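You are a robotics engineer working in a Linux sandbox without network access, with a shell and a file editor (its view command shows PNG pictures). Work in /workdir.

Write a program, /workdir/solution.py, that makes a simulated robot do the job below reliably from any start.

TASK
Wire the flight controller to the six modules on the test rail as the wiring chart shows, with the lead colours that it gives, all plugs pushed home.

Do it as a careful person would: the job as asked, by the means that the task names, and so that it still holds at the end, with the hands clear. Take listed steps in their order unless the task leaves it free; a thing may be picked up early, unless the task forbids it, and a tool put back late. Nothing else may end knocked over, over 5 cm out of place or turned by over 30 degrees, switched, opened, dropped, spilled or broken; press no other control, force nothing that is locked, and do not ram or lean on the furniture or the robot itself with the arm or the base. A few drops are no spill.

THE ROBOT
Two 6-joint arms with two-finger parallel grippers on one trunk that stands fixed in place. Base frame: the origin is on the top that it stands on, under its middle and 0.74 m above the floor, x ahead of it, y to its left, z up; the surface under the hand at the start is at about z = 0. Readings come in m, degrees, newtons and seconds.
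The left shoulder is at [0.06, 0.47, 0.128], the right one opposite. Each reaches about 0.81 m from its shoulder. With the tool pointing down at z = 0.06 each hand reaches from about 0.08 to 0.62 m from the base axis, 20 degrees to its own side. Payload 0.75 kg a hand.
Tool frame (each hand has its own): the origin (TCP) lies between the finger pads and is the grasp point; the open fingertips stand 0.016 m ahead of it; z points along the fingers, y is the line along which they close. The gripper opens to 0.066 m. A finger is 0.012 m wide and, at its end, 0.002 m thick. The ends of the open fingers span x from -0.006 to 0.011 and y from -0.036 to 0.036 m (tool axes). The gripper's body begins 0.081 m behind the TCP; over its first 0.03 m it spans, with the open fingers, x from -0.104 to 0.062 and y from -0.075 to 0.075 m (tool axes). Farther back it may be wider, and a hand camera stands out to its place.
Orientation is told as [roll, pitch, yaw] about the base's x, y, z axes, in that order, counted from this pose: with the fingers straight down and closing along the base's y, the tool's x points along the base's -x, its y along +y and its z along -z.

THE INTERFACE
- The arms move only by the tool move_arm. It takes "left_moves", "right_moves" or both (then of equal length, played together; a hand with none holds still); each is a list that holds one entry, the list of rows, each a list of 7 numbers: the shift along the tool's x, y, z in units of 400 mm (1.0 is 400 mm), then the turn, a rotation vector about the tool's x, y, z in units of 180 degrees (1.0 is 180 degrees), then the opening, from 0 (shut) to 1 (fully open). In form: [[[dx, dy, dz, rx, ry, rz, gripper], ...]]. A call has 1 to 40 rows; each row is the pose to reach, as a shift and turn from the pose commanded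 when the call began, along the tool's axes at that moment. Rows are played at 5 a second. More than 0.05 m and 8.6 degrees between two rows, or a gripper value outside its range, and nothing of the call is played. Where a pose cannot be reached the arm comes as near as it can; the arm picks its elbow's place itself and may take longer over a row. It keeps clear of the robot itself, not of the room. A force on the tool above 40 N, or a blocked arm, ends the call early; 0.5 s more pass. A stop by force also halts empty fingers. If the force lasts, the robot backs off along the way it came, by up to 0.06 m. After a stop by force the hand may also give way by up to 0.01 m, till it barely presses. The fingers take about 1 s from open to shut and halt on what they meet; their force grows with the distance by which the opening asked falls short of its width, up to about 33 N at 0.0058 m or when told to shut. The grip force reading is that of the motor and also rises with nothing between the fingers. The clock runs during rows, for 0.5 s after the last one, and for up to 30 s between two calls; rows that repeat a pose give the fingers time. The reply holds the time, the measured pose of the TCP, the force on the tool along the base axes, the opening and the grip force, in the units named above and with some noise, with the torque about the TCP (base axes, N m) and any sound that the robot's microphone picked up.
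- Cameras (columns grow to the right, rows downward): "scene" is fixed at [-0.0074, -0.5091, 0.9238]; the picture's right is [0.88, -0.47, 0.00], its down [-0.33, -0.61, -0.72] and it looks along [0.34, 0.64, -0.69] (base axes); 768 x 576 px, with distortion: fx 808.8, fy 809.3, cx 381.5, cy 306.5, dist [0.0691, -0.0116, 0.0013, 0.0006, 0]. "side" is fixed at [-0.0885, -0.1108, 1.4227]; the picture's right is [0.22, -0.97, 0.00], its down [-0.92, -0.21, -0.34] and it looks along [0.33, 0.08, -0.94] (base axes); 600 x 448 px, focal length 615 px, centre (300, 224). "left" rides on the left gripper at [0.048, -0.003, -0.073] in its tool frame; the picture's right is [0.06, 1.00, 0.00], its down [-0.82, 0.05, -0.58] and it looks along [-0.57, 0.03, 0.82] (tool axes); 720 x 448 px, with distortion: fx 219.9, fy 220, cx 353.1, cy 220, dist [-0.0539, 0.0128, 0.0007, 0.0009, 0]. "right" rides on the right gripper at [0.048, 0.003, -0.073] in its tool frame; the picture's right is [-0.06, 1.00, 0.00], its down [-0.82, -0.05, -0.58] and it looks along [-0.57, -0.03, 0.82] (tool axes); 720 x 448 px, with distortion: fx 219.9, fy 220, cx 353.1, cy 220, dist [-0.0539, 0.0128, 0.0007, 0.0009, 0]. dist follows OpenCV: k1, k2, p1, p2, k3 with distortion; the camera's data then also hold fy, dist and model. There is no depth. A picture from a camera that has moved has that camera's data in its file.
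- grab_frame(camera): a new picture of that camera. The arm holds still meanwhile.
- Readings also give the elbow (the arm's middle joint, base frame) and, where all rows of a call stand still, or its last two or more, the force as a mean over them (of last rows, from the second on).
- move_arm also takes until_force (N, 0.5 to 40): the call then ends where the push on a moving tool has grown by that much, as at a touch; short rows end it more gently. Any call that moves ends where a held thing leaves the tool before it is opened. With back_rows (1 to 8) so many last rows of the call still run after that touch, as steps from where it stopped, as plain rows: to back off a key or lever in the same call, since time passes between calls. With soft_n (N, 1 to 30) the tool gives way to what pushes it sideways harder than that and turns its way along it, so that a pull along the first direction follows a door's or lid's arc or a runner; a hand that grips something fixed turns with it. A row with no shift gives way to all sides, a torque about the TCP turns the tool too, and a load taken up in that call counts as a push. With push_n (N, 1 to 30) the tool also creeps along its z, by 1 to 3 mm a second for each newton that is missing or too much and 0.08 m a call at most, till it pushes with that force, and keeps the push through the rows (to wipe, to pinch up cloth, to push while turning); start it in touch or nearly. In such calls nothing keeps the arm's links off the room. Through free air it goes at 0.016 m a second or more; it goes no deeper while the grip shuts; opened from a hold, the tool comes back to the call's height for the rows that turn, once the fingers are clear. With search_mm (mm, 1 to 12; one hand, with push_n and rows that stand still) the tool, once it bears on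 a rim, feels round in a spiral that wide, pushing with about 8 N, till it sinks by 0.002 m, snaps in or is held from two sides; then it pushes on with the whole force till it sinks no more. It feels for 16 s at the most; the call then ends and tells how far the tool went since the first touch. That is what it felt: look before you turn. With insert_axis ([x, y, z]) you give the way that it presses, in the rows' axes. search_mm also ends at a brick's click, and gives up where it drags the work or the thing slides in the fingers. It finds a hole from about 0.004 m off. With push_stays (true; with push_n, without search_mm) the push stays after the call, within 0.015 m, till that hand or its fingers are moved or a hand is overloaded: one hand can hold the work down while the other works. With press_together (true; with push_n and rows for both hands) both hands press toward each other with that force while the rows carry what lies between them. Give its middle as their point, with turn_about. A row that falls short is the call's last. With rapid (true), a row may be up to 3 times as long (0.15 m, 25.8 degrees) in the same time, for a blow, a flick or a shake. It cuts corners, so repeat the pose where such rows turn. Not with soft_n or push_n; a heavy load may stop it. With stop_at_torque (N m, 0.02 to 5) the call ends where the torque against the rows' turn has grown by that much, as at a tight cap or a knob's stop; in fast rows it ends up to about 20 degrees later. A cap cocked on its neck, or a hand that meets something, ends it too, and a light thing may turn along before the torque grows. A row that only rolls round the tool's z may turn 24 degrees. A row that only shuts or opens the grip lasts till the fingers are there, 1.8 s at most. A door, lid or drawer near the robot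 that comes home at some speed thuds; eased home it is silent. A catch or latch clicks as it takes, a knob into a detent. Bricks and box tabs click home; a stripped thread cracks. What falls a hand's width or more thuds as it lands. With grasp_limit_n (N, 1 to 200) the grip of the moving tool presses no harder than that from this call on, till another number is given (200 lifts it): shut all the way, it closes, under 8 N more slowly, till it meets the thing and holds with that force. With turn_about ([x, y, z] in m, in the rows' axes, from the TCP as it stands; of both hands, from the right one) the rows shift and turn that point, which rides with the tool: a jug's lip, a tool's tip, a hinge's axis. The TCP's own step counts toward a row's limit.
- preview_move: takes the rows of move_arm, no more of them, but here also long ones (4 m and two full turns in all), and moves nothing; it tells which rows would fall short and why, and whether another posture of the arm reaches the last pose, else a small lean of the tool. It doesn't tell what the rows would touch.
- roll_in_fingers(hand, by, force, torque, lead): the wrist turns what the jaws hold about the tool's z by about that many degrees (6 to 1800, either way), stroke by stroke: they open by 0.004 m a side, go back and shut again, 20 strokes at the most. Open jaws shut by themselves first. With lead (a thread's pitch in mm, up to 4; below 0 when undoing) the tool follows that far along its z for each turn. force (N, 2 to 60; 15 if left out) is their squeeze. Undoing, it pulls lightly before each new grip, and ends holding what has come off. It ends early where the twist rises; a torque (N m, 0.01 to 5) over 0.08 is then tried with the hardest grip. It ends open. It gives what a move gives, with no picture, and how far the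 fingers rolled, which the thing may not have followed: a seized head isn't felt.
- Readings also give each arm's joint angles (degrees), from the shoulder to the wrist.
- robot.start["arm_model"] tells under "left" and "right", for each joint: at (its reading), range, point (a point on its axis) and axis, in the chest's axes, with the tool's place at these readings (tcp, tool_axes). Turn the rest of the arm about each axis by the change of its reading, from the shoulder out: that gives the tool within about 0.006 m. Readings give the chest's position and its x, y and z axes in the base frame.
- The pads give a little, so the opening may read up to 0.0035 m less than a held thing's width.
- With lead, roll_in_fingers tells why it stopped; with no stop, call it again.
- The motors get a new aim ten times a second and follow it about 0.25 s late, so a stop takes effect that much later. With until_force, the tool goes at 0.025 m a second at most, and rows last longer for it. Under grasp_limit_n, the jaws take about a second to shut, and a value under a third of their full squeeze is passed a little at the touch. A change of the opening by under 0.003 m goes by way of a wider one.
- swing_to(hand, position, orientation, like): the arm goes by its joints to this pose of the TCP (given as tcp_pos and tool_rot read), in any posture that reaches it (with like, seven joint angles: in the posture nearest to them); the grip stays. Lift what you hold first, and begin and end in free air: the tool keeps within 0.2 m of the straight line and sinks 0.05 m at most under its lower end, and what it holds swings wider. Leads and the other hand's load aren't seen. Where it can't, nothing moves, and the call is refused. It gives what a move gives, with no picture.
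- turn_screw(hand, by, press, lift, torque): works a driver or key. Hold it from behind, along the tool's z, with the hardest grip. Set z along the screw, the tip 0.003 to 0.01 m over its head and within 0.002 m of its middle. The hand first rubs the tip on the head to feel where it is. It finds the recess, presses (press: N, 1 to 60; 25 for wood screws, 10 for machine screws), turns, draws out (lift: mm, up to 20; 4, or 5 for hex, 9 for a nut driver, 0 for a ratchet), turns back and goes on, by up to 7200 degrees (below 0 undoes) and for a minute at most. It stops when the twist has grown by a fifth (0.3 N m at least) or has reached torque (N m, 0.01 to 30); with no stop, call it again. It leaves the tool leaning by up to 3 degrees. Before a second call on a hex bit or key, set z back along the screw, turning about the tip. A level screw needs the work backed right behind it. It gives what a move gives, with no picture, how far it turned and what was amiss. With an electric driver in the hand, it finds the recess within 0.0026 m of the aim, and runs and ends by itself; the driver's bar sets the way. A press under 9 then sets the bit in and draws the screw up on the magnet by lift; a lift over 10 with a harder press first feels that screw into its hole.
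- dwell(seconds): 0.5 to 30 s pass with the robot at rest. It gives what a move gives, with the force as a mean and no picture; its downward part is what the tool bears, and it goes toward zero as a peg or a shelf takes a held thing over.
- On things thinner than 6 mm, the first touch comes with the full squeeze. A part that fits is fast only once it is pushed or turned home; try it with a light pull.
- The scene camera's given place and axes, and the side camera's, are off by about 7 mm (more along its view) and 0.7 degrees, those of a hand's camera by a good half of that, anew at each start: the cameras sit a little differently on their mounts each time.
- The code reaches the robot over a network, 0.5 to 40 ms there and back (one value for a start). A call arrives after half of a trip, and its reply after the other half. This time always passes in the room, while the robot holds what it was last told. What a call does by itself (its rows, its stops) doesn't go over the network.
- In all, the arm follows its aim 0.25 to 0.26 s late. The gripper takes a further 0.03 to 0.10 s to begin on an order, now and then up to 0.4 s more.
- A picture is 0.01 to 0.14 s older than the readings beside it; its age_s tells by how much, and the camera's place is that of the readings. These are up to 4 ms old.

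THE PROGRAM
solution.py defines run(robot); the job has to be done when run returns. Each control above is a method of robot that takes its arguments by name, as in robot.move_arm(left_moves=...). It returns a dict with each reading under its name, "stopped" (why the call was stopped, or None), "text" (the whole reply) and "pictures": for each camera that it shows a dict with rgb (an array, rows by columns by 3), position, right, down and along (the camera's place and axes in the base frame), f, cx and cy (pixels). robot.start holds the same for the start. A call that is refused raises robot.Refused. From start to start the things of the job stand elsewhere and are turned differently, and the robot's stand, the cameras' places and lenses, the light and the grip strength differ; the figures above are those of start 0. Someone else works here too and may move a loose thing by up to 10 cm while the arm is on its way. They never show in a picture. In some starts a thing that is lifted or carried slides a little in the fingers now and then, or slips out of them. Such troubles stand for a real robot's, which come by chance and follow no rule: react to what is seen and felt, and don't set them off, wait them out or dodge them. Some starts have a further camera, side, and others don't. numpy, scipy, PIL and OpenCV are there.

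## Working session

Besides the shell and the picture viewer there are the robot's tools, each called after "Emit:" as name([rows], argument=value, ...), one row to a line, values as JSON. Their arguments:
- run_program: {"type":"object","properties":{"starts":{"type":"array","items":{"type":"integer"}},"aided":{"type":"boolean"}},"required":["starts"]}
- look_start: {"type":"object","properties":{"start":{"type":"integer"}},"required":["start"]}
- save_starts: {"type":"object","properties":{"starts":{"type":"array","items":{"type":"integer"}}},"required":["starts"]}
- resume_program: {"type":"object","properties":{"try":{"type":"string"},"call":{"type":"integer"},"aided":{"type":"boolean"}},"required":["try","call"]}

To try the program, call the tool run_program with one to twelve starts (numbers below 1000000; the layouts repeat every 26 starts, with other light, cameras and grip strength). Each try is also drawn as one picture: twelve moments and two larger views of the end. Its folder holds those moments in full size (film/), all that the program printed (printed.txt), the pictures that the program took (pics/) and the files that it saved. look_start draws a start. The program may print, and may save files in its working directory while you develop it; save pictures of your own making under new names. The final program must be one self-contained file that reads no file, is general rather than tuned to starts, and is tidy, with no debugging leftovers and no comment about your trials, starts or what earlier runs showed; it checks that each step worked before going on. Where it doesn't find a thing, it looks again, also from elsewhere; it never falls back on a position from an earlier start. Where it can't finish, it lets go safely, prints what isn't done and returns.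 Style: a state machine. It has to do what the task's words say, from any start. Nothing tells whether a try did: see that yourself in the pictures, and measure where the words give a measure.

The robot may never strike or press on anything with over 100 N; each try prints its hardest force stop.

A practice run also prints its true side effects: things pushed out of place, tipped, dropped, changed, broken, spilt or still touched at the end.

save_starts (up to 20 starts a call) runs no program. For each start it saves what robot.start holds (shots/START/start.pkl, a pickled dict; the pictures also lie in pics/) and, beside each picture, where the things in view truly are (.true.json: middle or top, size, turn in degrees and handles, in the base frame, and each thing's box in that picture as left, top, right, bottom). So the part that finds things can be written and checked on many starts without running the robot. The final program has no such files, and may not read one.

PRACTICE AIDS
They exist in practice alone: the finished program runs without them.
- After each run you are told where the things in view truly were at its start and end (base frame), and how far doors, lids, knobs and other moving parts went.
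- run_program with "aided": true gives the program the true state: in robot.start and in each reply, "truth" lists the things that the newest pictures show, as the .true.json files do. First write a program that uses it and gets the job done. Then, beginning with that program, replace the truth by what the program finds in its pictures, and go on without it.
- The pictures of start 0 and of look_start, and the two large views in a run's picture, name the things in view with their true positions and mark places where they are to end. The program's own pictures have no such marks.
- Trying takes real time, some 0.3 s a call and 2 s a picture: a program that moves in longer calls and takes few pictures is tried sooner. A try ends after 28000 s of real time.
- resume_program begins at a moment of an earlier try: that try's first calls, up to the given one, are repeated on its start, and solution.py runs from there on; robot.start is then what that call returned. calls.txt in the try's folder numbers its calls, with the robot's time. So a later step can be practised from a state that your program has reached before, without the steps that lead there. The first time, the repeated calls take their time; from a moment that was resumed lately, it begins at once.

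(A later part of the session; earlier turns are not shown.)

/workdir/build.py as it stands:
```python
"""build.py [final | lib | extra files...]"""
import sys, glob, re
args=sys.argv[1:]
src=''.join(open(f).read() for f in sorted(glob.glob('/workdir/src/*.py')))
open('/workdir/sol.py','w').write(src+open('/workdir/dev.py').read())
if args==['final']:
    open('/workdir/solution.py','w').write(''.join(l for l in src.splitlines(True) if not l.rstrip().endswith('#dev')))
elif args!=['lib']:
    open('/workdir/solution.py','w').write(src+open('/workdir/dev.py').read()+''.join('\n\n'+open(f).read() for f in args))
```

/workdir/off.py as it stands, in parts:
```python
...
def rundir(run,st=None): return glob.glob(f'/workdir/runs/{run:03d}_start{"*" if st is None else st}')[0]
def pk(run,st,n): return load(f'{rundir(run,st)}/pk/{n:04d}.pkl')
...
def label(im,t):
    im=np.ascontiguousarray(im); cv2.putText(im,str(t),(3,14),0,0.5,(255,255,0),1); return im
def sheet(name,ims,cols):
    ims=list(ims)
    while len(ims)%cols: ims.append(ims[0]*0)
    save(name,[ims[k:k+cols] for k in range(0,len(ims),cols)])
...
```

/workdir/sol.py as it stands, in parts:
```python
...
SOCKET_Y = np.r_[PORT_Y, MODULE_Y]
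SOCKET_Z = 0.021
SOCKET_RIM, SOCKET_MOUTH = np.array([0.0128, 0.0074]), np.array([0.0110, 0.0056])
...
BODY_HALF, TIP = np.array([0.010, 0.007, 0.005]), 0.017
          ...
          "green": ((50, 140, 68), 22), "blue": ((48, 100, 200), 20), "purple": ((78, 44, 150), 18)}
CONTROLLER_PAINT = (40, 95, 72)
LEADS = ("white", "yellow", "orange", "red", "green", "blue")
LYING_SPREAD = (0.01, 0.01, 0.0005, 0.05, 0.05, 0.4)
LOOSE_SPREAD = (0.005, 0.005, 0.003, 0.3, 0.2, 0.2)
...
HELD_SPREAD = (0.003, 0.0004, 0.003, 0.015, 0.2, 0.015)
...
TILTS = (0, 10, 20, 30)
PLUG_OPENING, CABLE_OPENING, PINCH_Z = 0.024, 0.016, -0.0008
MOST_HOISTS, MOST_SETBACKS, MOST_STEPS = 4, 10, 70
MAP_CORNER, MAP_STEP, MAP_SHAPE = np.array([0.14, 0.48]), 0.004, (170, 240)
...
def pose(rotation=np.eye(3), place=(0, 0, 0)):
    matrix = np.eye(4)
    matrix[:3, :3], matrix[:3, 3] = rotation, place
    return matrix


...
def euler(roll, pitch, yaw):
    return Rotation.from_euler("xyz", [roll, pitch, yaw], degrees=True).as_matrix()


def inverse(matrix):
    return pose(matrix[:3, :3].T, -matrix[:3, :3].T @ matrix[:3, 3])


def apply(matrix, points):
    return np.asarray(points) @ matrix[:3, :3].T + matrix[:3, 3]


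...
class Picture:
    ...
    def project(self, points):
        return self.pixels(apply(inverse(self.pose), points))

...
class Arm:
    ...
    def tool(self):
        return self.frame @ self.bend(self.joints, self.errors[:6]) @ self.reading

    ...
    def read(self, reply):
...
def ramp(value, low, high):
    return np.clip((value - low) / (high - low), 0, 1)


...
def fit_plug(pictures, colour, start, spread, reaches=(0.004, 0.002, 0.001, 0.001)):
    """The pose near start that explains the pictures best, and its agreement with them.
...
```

```bash
cd /workdir && cat > tmp/t_l2.py <<'EOF'
import numpy as np,sys
np.set_printoptions(suppress=True,linewidth=200,precision=3)
for st,hi in ((33,330),(31,260)):
    rows=[l.split() for l in open(f'runs/017_start{st}/leads.txt')]
    A=np.array([r[1:] for r in rows if r[0]=='l'],float)[:hi]
    q,lead,went=A[:,:6],A[:,6:12],A[:,12:]
    print(st,len(A))
    for j in range(5):
        for sgn in (1,-1):
            out=[]
            for lo,hi2 in ((0.04,0.15),(0.15,0.3),(0.3,0.6),(0.6,1.5),(1.5,5),(5,200)):
                m=(sgn*went[:,j]>lo)&(sgn*went[:,j]<=hi2)
                out.append(f'{m.sum():3d} {np.median(lead[m,j]) if m.any() else 0:+.2f}±{lead[m,j].std() if m.any() else 0:.2f}')
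            print(' j',j+1,sgn,' | '.join(out))
    if st==33:
        small=np.abs(went).max(1)<2.5
        for k in np.flatnonzero(small)[20:62]: print(k,q[k,:3].round(2),'lead',lead[k,:4],'went',went[k,:4])
EOF
python3 tmp/t_l2.py
```

```text
33 330
 j 1 1  15 -0.03±0.16 |   9 +0.02±0.21 |   8 +0.10±0.34 |   5 +0.15±0.08 |   9 +0.17±0.22 |  74 -0.21±0.30
 j 1 -1  23 -0.22±0.19 |  17 -0.24±0.13 |  22 -0.21±0.10 |  15 -0.22±0.11 |  32 -0.39±0.20 |  51 +0.19±0.38
 j 2 1   7 +0.37±0.46 |   8 +0.23±0.26 |  39 +0.41±0.31 |  55 +0.34±0.28 |  23 +0.41±0.37 |  77 +0.49±0.43
 j 2 -1   5 -0.41±0.77 |   1 -0.13±0.00 |   3 -0.02±0.37 |   6 -1.43±0.41 |  29 -0.92±0.46 |  71 -0.46±0.53
 j 3 1   7 +0.26±0.13 |  10 +0.20±0.30 |  17 +0.17±0.34 |  18 +0.30±0.31 |  15 +0.33±0.58 |  84 +0.06±0.52
 j 3 -1   4 -0.33±0.63 |   2 -0.63±0.15 |   8 -0.55±0.55 |  42 -0.55±0.45 |  36 -0.51±0.58 |  79 -0.97±0.56
 j 4 1  21 -0.17±1.04 |  20 +0.90±0.65 |  17 +0.18±0.70 |  18 +0.31±0.40 |  27 -0.34±0.57 |  57 +0.67±0.44
 j 4 -1  20 +0.35±0.76 |  16 +0.42±0.85 |  18 +0.42±0.76 |  20 +0.66±0.62 |  37 +0.08±0.43 |  32 -0.33±0.32
 j 5 1  11 +0.12±0.43 |  10 +0.26±0.23 |  11 +0.27±0.29 |  18 +0.25±0.32 |  23 +0.36±0.30 |  76 +0.50±0.41
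 j 5 -1   7 -0.15±0.40 |   6 +0.25±0.48 |  15 +0.15±0.41 |  35 -0.01±0.40 |  36 -0.02±0.41 |  76 +0.05±0.39
85 [45.52 27.72 90.46] lead [-0.181  0.016 -0.22  -0.039] went [-0.339  0.452 -0.977  0.25 ]
86 [45.33 28.13 89.76] lead [-0.289  0.066 -0.225 -0.367] went [-0.194  0.41  -0.706  0.482]
96 [ 38.44  14.05 112.41] lead [-0.223  0.53   0.455 -0.095] went [-0.042  0.687  0.138 -0.08 ]
97 [ 38.37  14.89 112.6 ] lead [-0.339  0.406  0.677 -0.06 ] went [-0.074  0.838  0.182 -0.507]
98 [ 38.2   15.59 113.07] lead [-0.311  0.34   0.704 -0.086] went [-0.168  0.695  0.479 -0.426]
99 [ 37.94  15.8  113.62] lead [-0.072  0.541  0.436 -0.354] went [-0.263  0.21   0.549 -0.07 ]
100 [ 38.02  16.14 113.66] lead [ 0.265  0.438 -0.154 -0.416] went [ 0.084  0.343  0.034 -0.212]
101 [ 38.03  16.14 113.66] lead [ 0.357  0.441 -0.204 -0.428] went [ 0.01  -0.003  0.006 -0.089]
104 [  7.3    3.47 128.92] lead [-0.084  0.218 -0.431 -1.812] went [-0.375  1.751 -1.85   0.11 ]
105 [  7.14   4.56 126.66] lead [-0.197  0.318 -0.37  -1.461] went [-0.157  1.087 -2.256 -0.352]
106 [  6.96   5.38 125.61] lead [-0.197  0.285 -0.304 -1.478] went [-0.181  0.819 -1.049  0.017]
107 [  6.92   5.88 124.91] lead [-0.254  0.372 -0.39  -1.411] went [-0.047  0.508 -0.703 -0.067]
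108 [  6.79   6.64 124.1 ] lead [-0.253  0.279 -0.481 -1.129] went [-0.127  0.761 -0.812 -0.282]
109 [  6.7    7.15 123.24] lead [-0.246  0.261 -0.466 -0.986] went [-0.087  0.504 -0.852  1.626]
111 [  7.24   4.59 126.7 ] lead [ 0.118  0.188 -0.274 -1.436] went [ 0.072  1.127 -1.616 -0.217]
112 [  6.91   5.13 125.98] lead [-0.223  0.413 -0.566 -1.45 ] went [-0.337  0.536 -0.717  0.13 ]
113 [  6.89   5.98 124.92] lead [-0.275  0.326 -0.547 -1.399] went [-0.012  0.854 -1.066  0.038]
114 [  6.74   6.59 123.99] lead [-0.241  0.32  -0.53  -1.305] went [-0.154  0.603 -0.926 -0.006]
115 [  6.67   7.16 123.08] lead [-0.218  0.273 -0.382 -1.294] went [-0.069  0.573 -0.91   0.064]
117 [  7.16   4.44 127.01] lead [ 0.233  0.322 -0.539 -1.388] went [-0.02   0.86  -1.263  0.112]
118 [  6.96   5.48 125.51] lead [-0.26   0.148 -0.265 -1.391] went [-0.195  1.042 -1.5    0.118]
119 [  6.94   5.92 124.9 ] lead [-0.34   0.226 -0.367 -1.239] went [-0.024  0.444 -0.614 -0.062]
120 [  6.79   6.75 123.74] lead [-0.313  0.04  -0.101 -1.292] went [-0.151  0.825 -1.159  0.141]
121 [  6.6    7.01 123.42] lead [-0.205  0.195 -0.37  -1.161] went [-0.187  0.258 -0.315 -0.056]
122 [  6.61   7.5  122.59] lead [-0.212  0.302 -0.442 -1.049] went [ 0.007  0.498 -0.828 -0.038]
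131 [65.28 43.03 61.34] lead [ 0.07  -1.128  0.746  1.071] went [-0.022 -0.075  1.86   0.661]
132 [65.28 43.18 62.99] lead [ 0.102  0.178 -0.007  1.08 ] went [-0.     0.144  1.642 -0.004]
133 [65.29 44.08 62.65] lead [ 0.119  0.023 -0.461  0.994] went [ 0.02   0.899 -0.339  0.085]
145 [65.21 21.78 98.64] lead [-0.204  0.131  0.357  1.14 ] went [-0.088  0.867  0.733  0.111]
146 [65.25 22.63 99.38] lead [-0.252  0.1    0.403  1.327] went [ 0.048  0.851  0.744 -0.095]
147 [65.24 23.22 99.95] lead [-0.054  0.25   0.37   1.3  ] went [-0.017  0.59   0.569  0.024]
170 [ 35.52   7.35 122.64] lead [0.116 0.454 0.051 0.95 ] went [0.118 1.343 0.492 0.384]
171 [ 35.63   7.81 123.14] lead [0.156 0.68  0.069 1.168] went [0.109 0.461 0.5   0.247]
172 [ 35.79   8.99 123.42] lead [0.069 0.435 0.205 1.206] went [0.157 1.181 0.272 0.464]
173 [ 35.81   9.3  123.79] lead [0.044 0.542 0.165 1.327] went [0.025 0.309 0.374 0.235]
174 [ 35.88   9.58 124.01] lead [-0.03   0.435  0.     0.65 ] went [0.074 0.281 0.224 0.768]
175 [ 35.7    9.64 123.77] lead [-0.059  0.374 -0.787  0.338] went [-0.19   0.062 -0.245  0.312]
178 [ 35.39  13.23 114.82] lead [-0.151  0.41  -0.666  0.703] went [-0.948  1.366 -1.301  1.134]
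179 [ 34.88  14.26 113.18] lead [-0.287  0.334 -0.529  0.783] went [-0.515  1.023 -1.635  0.857]
180 [ 34.35  14.68 112.55] lead [-0.298  0.492 -0.761  0.934] went [-0.531  0.422 -0.629  0.227]
181 [ 34.04  15.38 111.43] lead [-0.373  0.389 -0.557  0.986] went [-0.305  0.705 -1.126  0.222]
182 [ 33.52  15.68 111.13] lead [-0.252  0.556 -0.955  1.034] went [-0.517  0.298 -0.301  0.225]
31 260
 j 1 1  13 +0.12±0.18 |   6 -0.29±0.21 |   4 +0.04±0.18 |   9 +0.08±0.13 |   8 +0.08±0.20 |  35 -0.21±0.16
 j 1 -1  20 -0.13±0.18 |  15 -0.11±0.19 |  30 -0.11±0.12 |  20 -0.12±0.12 |  22 -0.31±0.19 |  34 -0.16±0.24
 j 2 1   9 +0.32±0.40 |   6 +0.47±0.48 |  34 +0.50±0.29 |  57 +0.45±0.30 |  28 +0.55±0.30 |  38 +0.33±0.53
 j 2 -1   0 +0.00±0.00 |   1 -1.23±0.00 |   0 +0.00±0.00 |   2 -1.60±0.02 |  24 -1.04±0.55 |  55 -0.72±0.46
 j 3 1   5 +0.14±0.33 |  11 +0.35±0.17 |  20 +0.32±0.21 |  19 +0.23±0.44 |   6 +0.31±0.26 |  60 +0.13±0.45
 j 3 -1   8 -0.18±0.52 |   4 -0.59±0.12 |  11 -0.53±0.39 |  37 -0.59±0.27 |  32 -0.65±0.46 |  40 -0.63±0.78
 j 4 1  15 +0.32±0.59 |  17 +0.31±0.85 |  17 +0.41±0.69 |  17 +0.41±0.49 |  18 +0.25±0.51 |  43 +0.57±0.44
 j 4 -1  17 +0.35±0.49 |  15 +0.40±0.61 |  18 +0.17±0.75 |  22 +0.30±0.58 |  27 +0.10±0.35 |  20 -0.09±0.26
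 j 5 1  10 -0.09±0.46 |   9 +0.19±0.49 |  11 +0.16±0.48 |   9 +0.31±0.34 |  23 +0.38±0.27 |  55 +0.34±0.40
 j 5 -1  10 -0.04±0.55 |   2 -0.03±0.08 |   7 -0.33±0.46 |  39 -0.22±0.35 |  29 -0.08±0.46 |  48 -0.05±0.44
```

```bash
cd /workdir && cat > tmp/t_ins.py <<'EOF'
from off import *
run=int(sys.argv[1]); ims=[]
for st,n in [tuple(map(int,a.split(':'))) for a in sys.argv[2:]]:
    sock=None
    for l in open(rundir(run,st)+'/log.txt'):
        if l.startswith('# step') and 'take' in l: sock=int(l.split()[5])
        if l.startswith(f'{n} pic'): break
    p=pk(run,st,n); c=p.project([0,SOCKET_Y[sock],SOCKET_Z]); S=4; w,h=90,70; o=np.round(c-[w/2,h/2+5]).astype(int)
    im=cv2.resize((255*(p.rgb[o[1]:o[1]+h,o[0]:o[0]+w]/255.)**0.6).astype('u1'),None,fx=S,fy=S,interpolation=cv2.INTER_CUBIC)
    for y in SOCKET_Y:
        q=p.project([(0,y+a*SOCKET_RIM[0]/2,SOCKET_Z+b*SOCKET_RIM[1]/2) for a,b in((1,1),(1,-1),(-1,-1),(-1,1))])
        for r in q: cv2.circle(im,np.round(((r-o+0.5)*S-0.5)*16).astype(int).tolist(),20,(255,0,255),-1,cv2.LINE_AA,4)
    ims.append(label(im[::-1,::-1],f'{st} {n} s{sock}'))
sheet('b',ims,4)
EOF
python3 tmp/t_ins.py 17 29:206 29:421 31:632 31:775 29:258 29:362 31:179 33:373 29:414 26:217 33:842 33:793
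```

```text
(no output)
```

View /workdir/tmp/b.png

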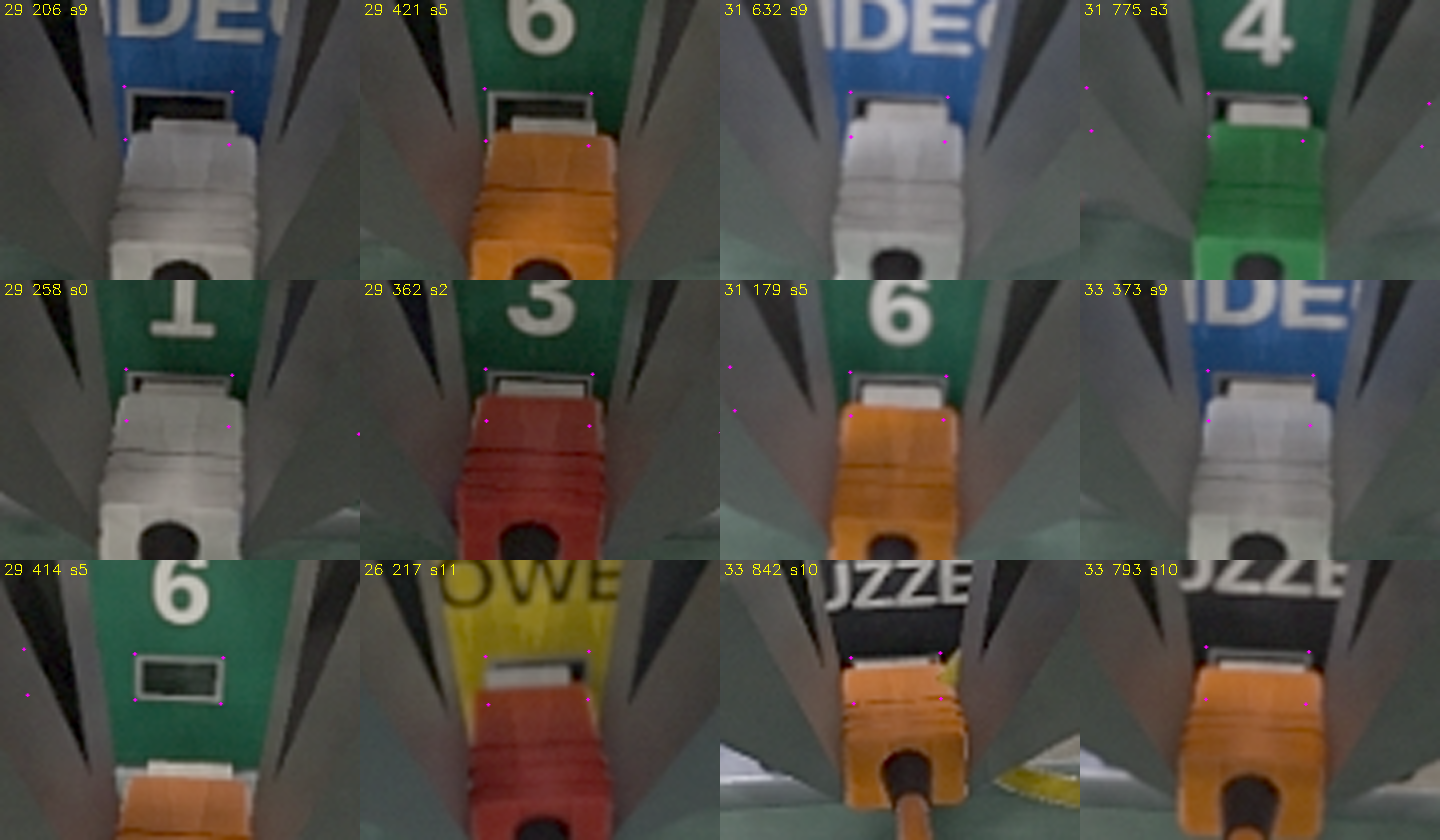

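```bash
cd /workdir && cat src/55_colour.py src/60_plugs.py src/62_cables.py
```

```text
# --------------------------------------------------------------------------- colours

def ramp(value, low, high):
    return np.clip((value - low) / (high - low), 0, 1)


def tint(rgb):
    """Colour without brightness as a complex number: 0 for grey, its angle the hue."""
    rgb = np.asarray(rgb, np.float32) + 2
    red, green, blue = np.moveaxis(rgb / rgb.sum(-1, keepdims=True), -1, 0)
    return (red - (green + blue) / 2) + 1j * np.float32(0.866) * (green - blue)


def shades(picture):
    """For each pixel, how surely it shows each paint, something white or of metal, or something black."""
    if picture.layers is None:
        rgb = picture.rgb / picture.arm.white
        smooth = cv2.GaussianBlur(rgb, (0, 0), 0.5)
        colour, light = tint(smooth), smooth.mean(2)
        mat = picture.arm.mat
        is_mat = (np.abs(colour - mat) < 0.45 * abs(mat)) * picture.clear
        coarse = [cv2.resize(layer, None, fx=1 / 8, fy=1 / 8, interpolation=cv2.INTER_AREA) for layer in (light * is_mat, is_mat)]
        near, weight = [cv2.GaussianBlur(layer, (0, 0), 1.5) + 0.02 * cv2.GaussianBlur(layer, (0, 0), 10) for layer in coarse]
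        light = light / cv2.resize((near + 1e-3) / (weight + 1e-5), light.shape[::-1])
        layers = {}
        for name, (paint, spread) in PAINTS.items():
            share = (colour - 0.6 * mat) / (tint(paint) - 0.6 * mat)
            stray = np.abs(np.degrees(np.angle(share))) / spread
            layers[name] = ramp(np.abs(share), 0.25, 0.7) * ramp(stray, 1.3, 0.7) * ramp(light, 0.15, 0.3)
        grey = ramp((colour / mat).real, 0.9, 0.3)
        layers["white"] = ramp(light + 0.45 * grey, 1.25, 1.85) * ramp(np.abs(colour), 0.16, 0.09)
        layers["black"] = ramp(light, 0.75, 0.4) * ramp(np.abs(colour), 0.3, 0.15)
        picture.layers = {name: layer.astype(np.float32) for name, layer in layers.items()}
    return picture.layers


def learn_colours(arm):
    """The camera's colour cast from the brightest grey things behind the rail, and the tint of the bench."""
    behind = grid((0.06, 0.25, 0.0), (0, -0.005, 0), (0.003, 0, 0.005), 100, 50)
    bench = grid((-0.02, 0.25, 0.0), (0, -0.005, 0), (-0.005, 0, 0), 100, 50)
    seen = [np.concatenate([picture.sample(picture.rgb, points)[picture.sample(picture.clear, points) > 0.99]
                            for picture in arm.survey]).astype(np.float32) for points in (behind, bench)]
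    grey = seen[0][(np.abs(tint(seen[0])) < 0.1) & (seen[0].min(1) > 110) & (seen[0].max(1) < 250)]
    white = np.median(grey / grey.mean(1, keepdims=True), 0) if len(grey) else np.ones(3)
    arm.white = white.astype(np.float32)
    arm.mat = tint(np.median(seen[1], 0) / arm.white)
    trace("note", "colours", arm.white, arm.mat)  #dev


# --------------------------------------------------------------------------- plugs

def block(start, end, width, height, bevel):
    """Corners of a bevelled block that lies along x."""
    signs = np.array(list(itertools.product((-1, 1), repeat=3)))
    half = np.array([end - start, width, height]) / 2
    return np.concatenate([signs * (half - bevel * (1 - axis)) for axis in np.eye(3)]) + [(start + end) / 2, 0, 0]


def cone(start, end, first, last):
    angles = np.arange(10) * np.pi / 5
    return np.array([(x, r * np.cos(a), r * np.sin(a)) for x, r in ((start, first), (end, last)) for a in angles])


PARTS = {"shell": block(0.009, TIP, 0.0102, 0.0053, 0.0004), "body": block(-0.010, 0.010, 0.014, 0.010, 0.0009),
         "boot": cone(-0.010, -TIP, 0.0029, 0.002), "stub": cone(-TIP, -0.024, 0.00175, 0.00175)}


class Outline:
    """The outline of one part of a plug in a picture."""

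    def __init__(self, picture, plug, part):
        points = PARTS[part]
        pixels = picture.project(apply(plug, points))
        order = cv2.convexHull(pixels.astype(np.float32), returnPoints=False)[:, 0]
        self.part, self.points, self.pixels = part, points[order], pixels[order]
        along = np.roll(self.pixels, -1, 0) - self.pixels
        self.lengths = np.maximum(np.linalg.norm(along, axis=1), 1e-9)
        self.outward = along[:, ::-1] * [1, -1] / self.lengths[:, None]

    def depth(self, pixels):
        """How far pixels lie within it."""
        return ((self.pixels * self.outward).sum(1) - pixels @ self.outward.T).min(-1)

    def marks(self, spacing):
        """Points of the plug, spread evenly along the outline, with the way out at each."""
        ends = np.cumsum(self.lengths)
        way = np.arange(spacing / 2, ends[-1], spacing)
        side = np.searchsorted(ends, way)
        share = ((ends[side] - way) / self.lengths[side])[:, None]
        return self.points[side] * share + np.roll(self.points, -1, 0)[side] * (1 - share), self.outward[side]


def outlines(picture, plug):
    """The outlines of a plug's parts, the farthest part first. A shell that is in the rail has none."""
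    eye = apply(inverse(plug), picture.pose[:3, 3])[0]
    order = sorted(PARTS, key=lambda part: -max(PARTS[part][:, 0].min() - eye, eye - PARTS[part][:, 0].max()))
    sunk = on_rail(apply(plug, (TIP - 0.003, 0, 0)))
    return [Outline(picture, plug, part) for part in order if not (sunk and part == "shell")]


def shade_of(part, colour):
    return {"shell": "white", "boot": "black"}.get(part, colour)


def plug_edges(picture, colour, plug, reach):
    """Where the plug's outline truly shows, within reach pixels: points, ways out, pixels found, weights."""
    shapes, found = outlines(picture, plug), []
    steps = np.arange(-reach - 2, reach + 2.1, 0.5)
    for rank, shape in enumerate(shapes):
        points, outward = shape.marks(max(1.5, shape.lengths.sum() / 60))
        pixels = picture.project(apply(plug, points))
        keep = np.ones(len(points), bool)
        if shape.part == "stub":
            keep = points[:, 0] > PARTS["stub"][:, 0].max() - 1e-5
        for other_rank, other in enumerate(shapes):
            alike = shade_of(other.part, colour) == shade_of(shape.part, colour)
            if other_rank > rank or (alike and other is not shape):
                keep &= other.depth(pixels + outward) < 0
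        if not keep.any():
            continue
        points, outward = points[keep], outward[keep]
        lines = pixels[keep][:, None] + steps[:, None] * outward[:, None]
        shade = read_at(shades(picture)[shade_of(shape.part, colour)], lines)
        rgb = cv2.GaussianBlur(read_at(picture.rgb, lines).astype(np.float32), (5, 1), 1.0)
        slope = np.linalg.norm(rgb[:, 5:-3] - rgb[:, 3:-5], axis=2)
        drop = np.clip(shade[:, 1:-7] - shade[:, 7:-1], 0, 1)
        score = drop * slope / (1 + (steps[4:-4] / reach) ** 2)
        rows, best = np.arange(len(score)), np.clip(score.argmax(1), 1, score.shape[1] - 2)
        for _ in range(2):
            best = np.clip(best + slope[rows[:, None], best[:, None] + [-1, 0, 1]].argmax(1) - 1, 1, score.shape[1] - 2)
        offset = steps[4 + best] + 0.5 * np.array([vertex(*slope[k, b - 1:b + 2]) for k, b in enumerate(best)])
        edge = pixels[keep] + offset[:, None] * outward
        weight = (ramp(drop[rows, best], 0.2, 0.7) * ramp(slope[rows, best], 4, 25)
                  * (read_at(picture.clear_inside, edge) > 0.99) * (0.5 if shape.part == "boot" else 1))
        found.append((points, outward, edge, weight))
    return [np.concatenate(column) for column in zip(*found)] if found else None


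def agreement(picture, colour, plug):
    """Up to 1: whether body, shell and boot show where they should, and the paint ends there. None if out of sight."""
    shapes, layers = outlines(picture, plug), shades(picture)
    pixels = np.concatenate([shape.pixels for shape in shapes])
    low, high = pixels.min(0), pixels.max(0)
    size = np.linalg.norm(high - low)
    margin = 0.15 * size
    pixels = np.stack(np.meshgrid(*np.linspace(low - margin, high + margin, 44).T), -1).reshape(-1, 2)
    clear = read_at(picture.clear_inside, pixels) > 0.99
    depths = np.array([shape.depth(pixels) for shape in shapes])
    shown, weights = [], []
    for rank, shape in enumerate(shapes):
        inside = (depths[rank] > 0.01 * size) & (depths[rank + 1:] < -0.01 * size).all(0)
        if shape.part == "body":
            body = depths[rank]
            if (inside & clear).sum() < 0.6 * max(inside.sum(), 1):
                return None
        if shape.part != "stub" and (inside & clear).sum() >= 3:
            shown.append(read_at(layers[shade_of(shape.part, colour)], pixels[inside & clear]).mean())
            weights.append({"body": 0.55, "shell": 0.3, "boot": 0.15}[shape.part])
    rim = clear & (body > -0.09 * size) & (depths.max(0) < -0.02 * size - 0.5)
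    spill = read_at(layers[colour], pixels[rim]).mean() if rim.any() else 0
    return float(np.average(shown, weights=weights) - 0.7 * spill) if shown else None


def fit_plug(pictures, colour, start, spread, reaches=(0.004, 0.002, 0.001, 0.001)):
    """The pose near start that explains the pictures best, and its agreement with them.

    spread tells how far it may be off along and about the plug's own axes."""
    step, spread = np.zeros(6), np.asarray(spread)

    def plug(values):
        return start @ nudged(np.eye(4), values * spread)

    for reach in reaches:
        views = []
        for picture in pictures:
            scale = picture.focal[0] / np.linalg.norm((picture.pose - plug(step))[:3, 3])
            pixels = max(2, round(reach * scale))
            edges = picture.shows(plug(step)[:3, 3]) and plug_edges(picture, colour, plug(step), pixels)
            if edges:
                views.append((picture, 0.25 * pixels, *edges))
        if not views:
            return start, 0.0
        tolerance = np.concatenate([np.full(len(view[2]), view[1]) for view in views])
        weight = np.concatenate([view[5] for view in views])

        def misses(values):
            trial = plug(values)
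            return np.concatenate([((picture.project(apply(trial, points)) - edge) * outward).sum(1)
                                   for picture, _, points, outward, edge, _ in views])

        miss = misses(step)
        slopes = np.stack([misses(step + d) - miss for d in 1e-3 * np.eye(6)], 1) / 1e-3
        change = np.zeros(6)
        for slack in (3, 1.5, 1, 1):
            trust = weight / (1 + ((miss + slopes @ change) / (slack * tolerance)) ** 2) / (2 * tolerance) ** 2
            change = -np.linalg.solve((slopes.T * trust) @ slopes + np.eye(6), (slopes.T * trust) @ miss + step)
        step = step + change
    scores = [agreement(view[0], colour, plug(step)) for view in views]
    return plug(step), float(np.mean([score for score in scores if score is not None] or [0]))


def heading_of(plug):
    return bearing(plug[:2, 0])


def upright(plug):
    """A plug is the same either way up: its pose with z upward."""
    return plug if plug[2, 2] >= 0 else plug @ pose(euler(180, 0, 0))


def roll_of(plug):
    return np.degrees(np.arctan2(upright(plug)[2, 1], upright(plug)[2, 2]))


def boot_of(plug):
    return apply(plug, (-TIP, 0, 0))


def in_socket(plug):
    tip = apply(plug, (TIP, 0, 0))
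    return tip[0] > -0.001 and abs(tip[2] - SOCKET_Z) < 0.004 and np.abs(tip[1] - SOCKET_Y).min() < 0.004


def seated(socket, gap=0.0):
    """The pose of a plug that is home in a socket, or so far short of that."""
    return pose(place=(-BODY_HALF[0] - gap, SOCKET_Y[socket], SOCKET_Z))


# --------------------------------------------------------------------------- the leads on the bench

class Plan:
    """The bench from above, put together from pictures: a layer for each lead's colour and one for black."""

    def __init__(self, pictures, margin):
        self.pictures, self.margin, self.corner = pictures, margin, np.array([0.02, BENCH_END + 0.035]) + margin
        rows, columns = ((2 * self.corner + (BENCH_DEPTH, 0)) / (4 * PLAN_STEP)).astype(int)
        points = grid((*(self.corner - 1.5 * PLAN_STEP), PLAN_Z), (0, -4 * PLAN_STEP, 0), (-4 * PLAN_STEP, 0, 0), columns, rows)

        def fine(layer):
            return cv2.resize(layer.astype(np.float32), None, fx=4, fy=4)

        names, total = (*LEADS, "black"), 1e-30
        layers = np.zeros((len(names), 4 * rows, 4 * columns), np.float32)
        for picture in pictures:
            where = fine(picture.project(points))
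            weight = (read_at(picture.clear, where) > 0.99) * fine(sharpness(picture, points) ** 12)
            total = total + weight
            for layer, name in zip(layers, names):
                layer += weight * read_at(shades(picture)[name], where)
        self.layers = dict(zip(names, layers / total * fine(~on_rail(points, 0.008))))

    def at(self, layer, points):
        return read_at(layer, ((self.corner - np.asarray(points)[..., :2]) / PLAN_STEP)[..., ::-1])

    def peaks(self, layer, least, spacing):
        """The places where a layer is highest, the highest first."""
        peaks = (layer > least) & (layer >= cv2.dilate(layer, np.ones((round(spacing / PLAN_STEP),) * 2)))
        return (self.corner - PLAN_STEP * np.argwhere(peaks))[np.argsort(-layer[peaks])]

    def stuck_plugs(self, colour, sockets):
        """The plugs of a colour that stick in these sockets without being home."""
        fits = [fit_plug(best_views(self.pictures, start), colour, start, LOOSE_SPREAD) for start in (seated(socket, 0.003) for socket in sockets)]
        return [upright(plug) for plug, score in fits if score > 0.6 and in_socket(plug)]

    def plugs(self, colour, taken):
        """The plugs of a colour that lie about, but for those at the taken places; the surest first."""
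        places = self.peaks(cv2.GaussianBlur(self.layers[colour], (0, 0), 0.0045 / PLAN_STEP), 0.5, 0.013)
        probes = [(colour, 0.45, [(x, y, 0) for x in (-0.007, 0, 0.007) for y in (-0.004, 0.004)]),
                  ("white", 0.3, [(x, y, 0) for x in (0.013, 0.016) for y in (-0.003, 0.003)]),
                  ("black", 0.25, [(x, 0, 0) for x in (-0.0135, -0.016)]),
                  (colour, 0.15, [(x, 0, 0) for x in (-0.025, -0.030)]),
                  (colour, -0.4, [(x, y, 0) for x in (-0.008, 0.008) for y in (-0.013, 0.013)] + [(0.03, 0, 0)])]
        trials = np.array([pose(euler(0, 0, yaw)) @ pose(place=(x, y, 0))
                           for yaw in range(0, 360, 10) for x in (-0.008, -0.004, 0, 0.004) for y in (-0.007, -0.003, 0, 0.003, 0.007)])
        starts = []
        for place in places[places[:, 0] < self.margin][:40]:
            place = np.r_[place, BODY_HALF[2]]
            scores = sum(weight * self.at(self.layers[name], (trials[:, :3, :3] @ np.transpose(spots)).transpose(0, 2, 1)
                                          + trials[:, None, :3, 3] + place).mean(1) for name, weight, spots in probes)
            for _ in range(2):
                best = scores.argmax()
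                starts.append((scores[best], shifted(trials[best], place)))
                scores[np.linalg.norm(trials[:, :3, 3] - trials[best, :3, 3], axis=1) < 0.012] = 0
        found, taken = [], list(taken)
        for likeness, start in sorted(starts, key=lambda item: -item[0])[:8]:
            if likeness > 0.45 and all(np.linalg.norm(start[:3, 3] - place) > 0.009 for place in taken):
                views = best_views(self.pictures, start)
                plug, score = fit_plug(views, colour, start, LYING_SPREAD)
                if 0.3 < score < 0.8:
                    plug, score = fit_plug(views, colour, plug, LOOSE_SPREAD)
                if score > 0.55 and all(np.linalg.norm(plug[:3, 3] - place) > 0.009 for place in taken):
                    found.append((score, upright(plug))), taken.append(plug[:3, 3])
        trace("note", "plugs", colour, *[f"{show(plug)} {score:.2f};" for score, plug in found])  #dev
        return [plug for _, plug in sorted(found, key=lambda item: -item[0])]

    def follow(self, colour, start, headings):
        """The likeliest course of a cable from a point on, a point for each step, and how plainly each step shows."""
        layer = cv2.GaussianBlur(self.layers[colour], (0, 0), 0.001 / PLAN_STEP)
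        turns, headings = np.radians([-40, -25, -14, -6, 0, 6, 14, 25, 40]), np.radians(headings)
        courses, gains = np.tile(start[:2], (len(headings), 1, 1)), np.zeros((len(headings), 1))
        for _ in range(CABLE_STEPS):
            angles = headings[:, None] + turns
            steps = CABLE_STEP * np.stack([np.cos(angles), np.sin(angles)], -1)
            ends = courses[:, -1, None] + steps
            gain = sum(np.minimum(self.at(layer, ends - share * steps), 0.7) for share in (0, 0.5)) / 1.4 - 0.8 * turns ** 2
            order = np.argsort(-(gains.sum(1)[:, None] + gain).ravel())
            cells = np.c_[ends.reshape(-1, 2) / 0.0015, angles.ravel() / 0.15].round().astype(int) @ [1000003, 1009, 1]
            best = order[np.sort(np.unique(cells[order], return_index=True)[1])[:150]]
            courses, ends = courses[best // len(turns)], ends.reshape(-1, 1, 2)[best]
            again = ((courses - ends) ** 2).sum(2).min(1) < 0.0035 ** 2
            courses, headings = np.concatenate([courses, ends], 1), angles.ravel()[best]
            gains = np.c_[gains[best // len(turns)], np.where(again, -0.2, gain.ravel()[best])]
        best = gains.sum(1).argmax()
        return courses[best], gains[best]

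    def glimpse(self, colour):
        """The longest piece of a cable that shows on the bench; no points if there is none."""
        thin = cv2.morphologyEx(self.layers[colour], cv2.MORPH_TOPHAT, np.ones((7, 7)))
        places = self.peaks(cv2.GaussianBlur(thin, (0, 0), 0.002 / PLAN_STEP), 0.15, 0.06)
        pieces = [shown_part(*self.follow(colour, place, range(0, 360, 20))) for place in places[on_bench(places, self.margin)][:6]]
        piece = max(pieces, key=len, default=[])
        if len(piece) > 8:
            piece = shown_part(*self.follow(colour, piece[-4], [bearing(piece[-6] - piece[-4])]))
        return piece if len(piece) > 8 else np.zeros((0, 2))


def shown_part(course, gains):
    """A course as far as its cable shows without a long gap."""
    total = np.cumsum(np.minimum(gains, 0.6) - 0.25)
    lost = np.flatnonzero(np.maximum.accumulate(total) - total > 1.6)
    return course[:1 + total[:lost[0] if len(lost) else None].argmax()]


def on_bench(points, margin=0.0):
    """Whether points lie on the part of the bench that serves for the work, or within a margin of it."""
    return (points[..., 0] > -BENCH_DEPTH - margin) & (points[..., 0] < margin - 0.01) & (np.abs(points[..., 1]) < BENCH_END + margin)


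def best_views(pictures, plug):
    place = plug[:3, 3]
    clear = [picture for picture in pictures if picture.shows(place) and picture.sample(picture.clear, place[None]) > 0.99]
    return sorted(clear, key=lambda picture: -sharpness(picture, place))[:2]


def sharpness(picture, points):
    """How finely a picture shows the bench at these points; 1 from 0.25 m straight above."""
    return picture.pose[2, 3] / ((points - picture.pose[:3, 3]) ** 2).sum(-1) / 4


def plug_points(plug):
    return apply(plug, [(x, y, 0) for x in (-0.009, -0.003, 0.003, 0.009, 0.015) for y in (-0.005, 0, 0.005)])[:, :2]


def distances(these, those):
    """For each of these points the distance to the nearest of those."""
    return cdist(these[..., :2], those[..., :2]).min(1, initial=1.0)


class Lead:
    """What a plan tells of one lead. Its course runs from its first end, which is a loose one if any is in sight."""

    def __init__(self, plan, colour, sockets, home):
        self.colour, self.sockets = colour, sorted(sockets, key=lambda socket: -SOCKET_Y[socket])
        self.open = [socket for socket in self.sockets if socket not in home]
        fixed, self.plugs = [seated(socket) for socket in sockets if socket in home], []
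        if self.open:
            self.plugs = plan.stuck_plugs(colour, self.open)
            self.plugs = (self.plugs + plan.plugs(colour, [plug[:3, 3] for plug in fixed + self.plugs]))[:len(self.open)]
        self.ends = self.plugs + fixed
        self.course = self.trace_cable(plan)
        self.points = np.concatenate([self.course, *map(plug_points, self.ends)])
        self.showing = plan.at(plan.layers[colour], self.course) if len(self.course) else np.zeros(0)

    def trace_cable(self, plan):
        found = [plan.follow(self.colour, boot_of(end), [heading_of(end) + 180]) for end in self.ends]
        if len(found) < 2:
            return shown_part(*found[0]) if found else plan.glimpse(self.colour)
        ways = []
        for (course, gains), other, way in zip(found, self.ends[::-1], (1, -1)):
            misses = distances(course[-12:], boot_of(other)[None])
            ways.append((gains.mean() - min(0.4, 6 * misses.min()), course[:len(course) - 11 + misses.argmin()][::way]))
        trace("note", "course", self.colour, *[round(way[0], 2) for way in ways])  #dev
        return max(ways, key=lambda way: way[0])[1]

    def winding(self):
        """Half turns of its cable once both plugs point at the rail: 1 or -1 without a curl, 1 if its first end is the left."""
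        first, last = map(heading_of, self.ends)
        angles = np.unwrap(np.r_[first + 180, bearing(np.diff(self.course, axis=0)), last], period=360)
        return round((angles[-1] - angles[0] + first - last) / 180)

    def loop(self):
        """Points around the room that it takes once it is wired."""
        left, right = SOCKET_Y[self.sockets]
        half, y = CABLE_LENGTH / 2 - 0.005, np.linspace(right - 0.012, left + 0.012, 9)
        depth = np.sqrt(max(half ** 2 - (left - right) ** 2 / 4, 0) * np.maximum(1 - ((y - y.mean()) / (half + 0.01)) ** 2, 0))
        return np.c_[np.r_[0, boot_of(seated(0))[0] - depth, 0], np.r_[y[0], y, y[-1]]]
```

```bash
cd /workdir && python3 - <<'EOF'
import re
s=open('src/55_colour.py').read()
s=s.replace('''        layers["white"] = ramp(light + 0.45 * grey, 1.25, 1.85)''','''        shadow = HELD_SHADOW if abs(picture.opening - PLUG_GRIP) < 0.002 else 1.0
        layers["white"] = ramp(light / shadow + 0.45 * grey, 1.25, 1.85)''')
open('src/55_colour.py','w').write(s)
s=open('src/00_head.py').read()
s=s.replace('''CONTROLLER_PAINT = (40, 95, 72)
''','''CONTROLLER_PAINT = (40, 95, 72)
HELD_SHADOW = 0.75                                  # the share of the light that gets to a plug between the fingers
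''').replace('''PLUG_OPENING, CABLE_OPENING, PINCH_Z = 0.024, 0.016, -0.0008
''','''PLUG_OPENING, CABLE_OPENING, PINCH_Z = 0.024, 0.016, -0.0003
PLUG_GRIP, CABLE_GRIP = 0.0133, 0.0012
''')
open('src/00_head.py','w').write(s)
EOF
python3 build.py lib; cat > tmp/t_held.py <<'EOF'
from off import *
import sol
for d in sorted(glob.glob('runs/017_*')):
    st=int(d.split('start')[1]); prev=None
    for l in open(d+'/log.txt'):
        if l.startswith('# step') and 'take' in l: col=l.split()[4]
        if l.startswith('# held') and (col=='white' or float(l.split()[-1])<0.85):
            m=re.findall(r'\[([^\]]*)\]',l); held=pose(euler(*np.array(m[1].split(),float)),np.array(m[0].split(),float)/1000)
            out=f'{st} {prev} {col}'
            for sh in (1,0.75,0.6):
                sol.HELD_SHADOW=sh; p=pk(17,st,prev)
                plug,score=fit_plug([p],col,p.tool@held,HELD_SPREAD); h=inverse(p.tool)@plug
                out+=f' | {(apply(h,(TIP,0,0))*1000).round(1)} {score:.2f}'
            print(out)
        if ' pic ' in l: prev=int(l.split()[0])
EOF
python3 tmp/t_held.py
```

```text
26 221 red | [-16.5   0.4  16.3] 0.84 | [-16.5   0.5  16.4] 0.97 | [-16.5   0.5  16.4] 0.97
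26 927 white | [ 4.4 -0.2 14.7] 0.59 | [ 4.5 -0.1 15.1] 0.79 | [ 4.6 -0.4 14.1] 0.53
29 196 white | [-15.7   0.5  17.4] 0.89 | [-15.7   0.6  17.4] 0.76 | [-16.3   0.5  17.9] 0.44
29 199 white | [-14.8   0.   18.5] 0.91 | [-14.7   0.   18.4] 0.92 | [-14.6   0.1  18.3] 0.79
29 210 white | [-16.2   0.4  16.3] 0.99 | [-16.1   0.4  16.2] 1.00 | [-16.    0.4  16.1] 0.93
29 248 white | [-14.7   0.5  21. ] 0.88 | [-14.7   0.5  21.1] 0.81 | [-15.    0.5  21.3] 0.51
29 251 white | [-15.2  -0.3  21.2] 0.98 | [-15.2  -0.3  21.2] 0.98 | [-15.1  -0.3  21.1] 0.90
29 1365 green | [-14.4   0.4  20.7] 0.82 | [-14.4   0.4  20.7] 0.82 | [-14.4   0.4  20.7] 0.82
29 1405 green | [-15.5  -0.5  19.9] 0.75 | [-15.5  -0.4  19.9] 0.88 | [-15.7  -0.4  20. ] 0.91
31 435 white | [-14.4  -0.2  21.4] 0.64 | [-14.5  -0.2  21.5] 0.78 | [-14.6  -0.2  21.6] 0.49
31 502 white | [-13.2  -0.4  21.7] 0.62 | [-13.3  -0.4  21.8] 0.72 | [-13.9  -0.5  22.9] 0.46
31 529 white | [-14.8  -0.1  20.4] 0.65 | [-14.9  -0.1  20.5] 0.71 | [-14.9  -0.1  20.5] 0.47
31 557 white | [-15.1   0.1  20.4] 0.62 | [-15.3   0.1  20.6] 0.69 | [-15.4   0.1  20.8] 0.47
31 585 white | [-16.1   0.   20.7] 0.66 | [-16.3   0.   20.8] 0.71 | [-16.5   0.   21.2] 0.47
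31 588 white | [-16.3  -0.2  20.6] 0.86 | [-16.4  -0.3  20.6] 0.87 | [-16.4  -0.3  20.6] 0.65
31 622 white | [-17.3  -0.3  20.1] 0.87 | [-17.4  -0.3  20.2] 0.90 | [-17.6  -0.2  20.6] 0.54
31 625 white | [-16.5  -0.2  19.6] 0.93 | [-18.6  -0.3  17.4] 0.80 | [-19.   -0.2  17.8] 0.53
31 636 white | [-17.1  -0.   14. ] 0.97 | [-17.1  -0.   14. ] 0.99 | [-17.1  -0.   14. ] 0.79
31 656 white | [-16.4  -0.   13.7] 0.93 | [-16.5  -0.   13.8] 0.95 | [-16.4  -0.   13.7] 0.81
31 688 white | [-18.   -0.6  16.3] 0.75 | [-18.   -0.6  16.3] 0.83 | [-18.1  -0.6  16.4] 0.58
31 691 white | [-17.9  -0.3  17.2] 0.95 | [-17.8  -0.3  17.2] 1.00 | [-18.   -0.3  17.4] 0.79
31 868 green | [-6.7 -0.2 17.9] 0.73 | [-6.7 -0.2 17.9] 0.87 | [-6.7 -0.1 17.9] 0.96
33 319 white | [-13.   -0.   20.1] 0.73 | [-13.   -0.   20.1] 0.76 | [-12.9  -0.   20. ] 0.43
33 322 white | [-13.7   0.2  20.4] 0.96 | [-13.7   0.2  20.4] 0.99 | [-13.6   0.2  20.2] 0.73
33 363 white | [-14.4   0.1  20.5] 0.72 | [-14.5   0.1  20.7] 0.78 | [-14.7   0.2  20.9] 0.44
33 366 white | [-15.1  -0.   20.9] 0.93 | [-15.1  -0.1  20.9] 0.97 | [-15.1  -0.1  20.8] 0.72
```

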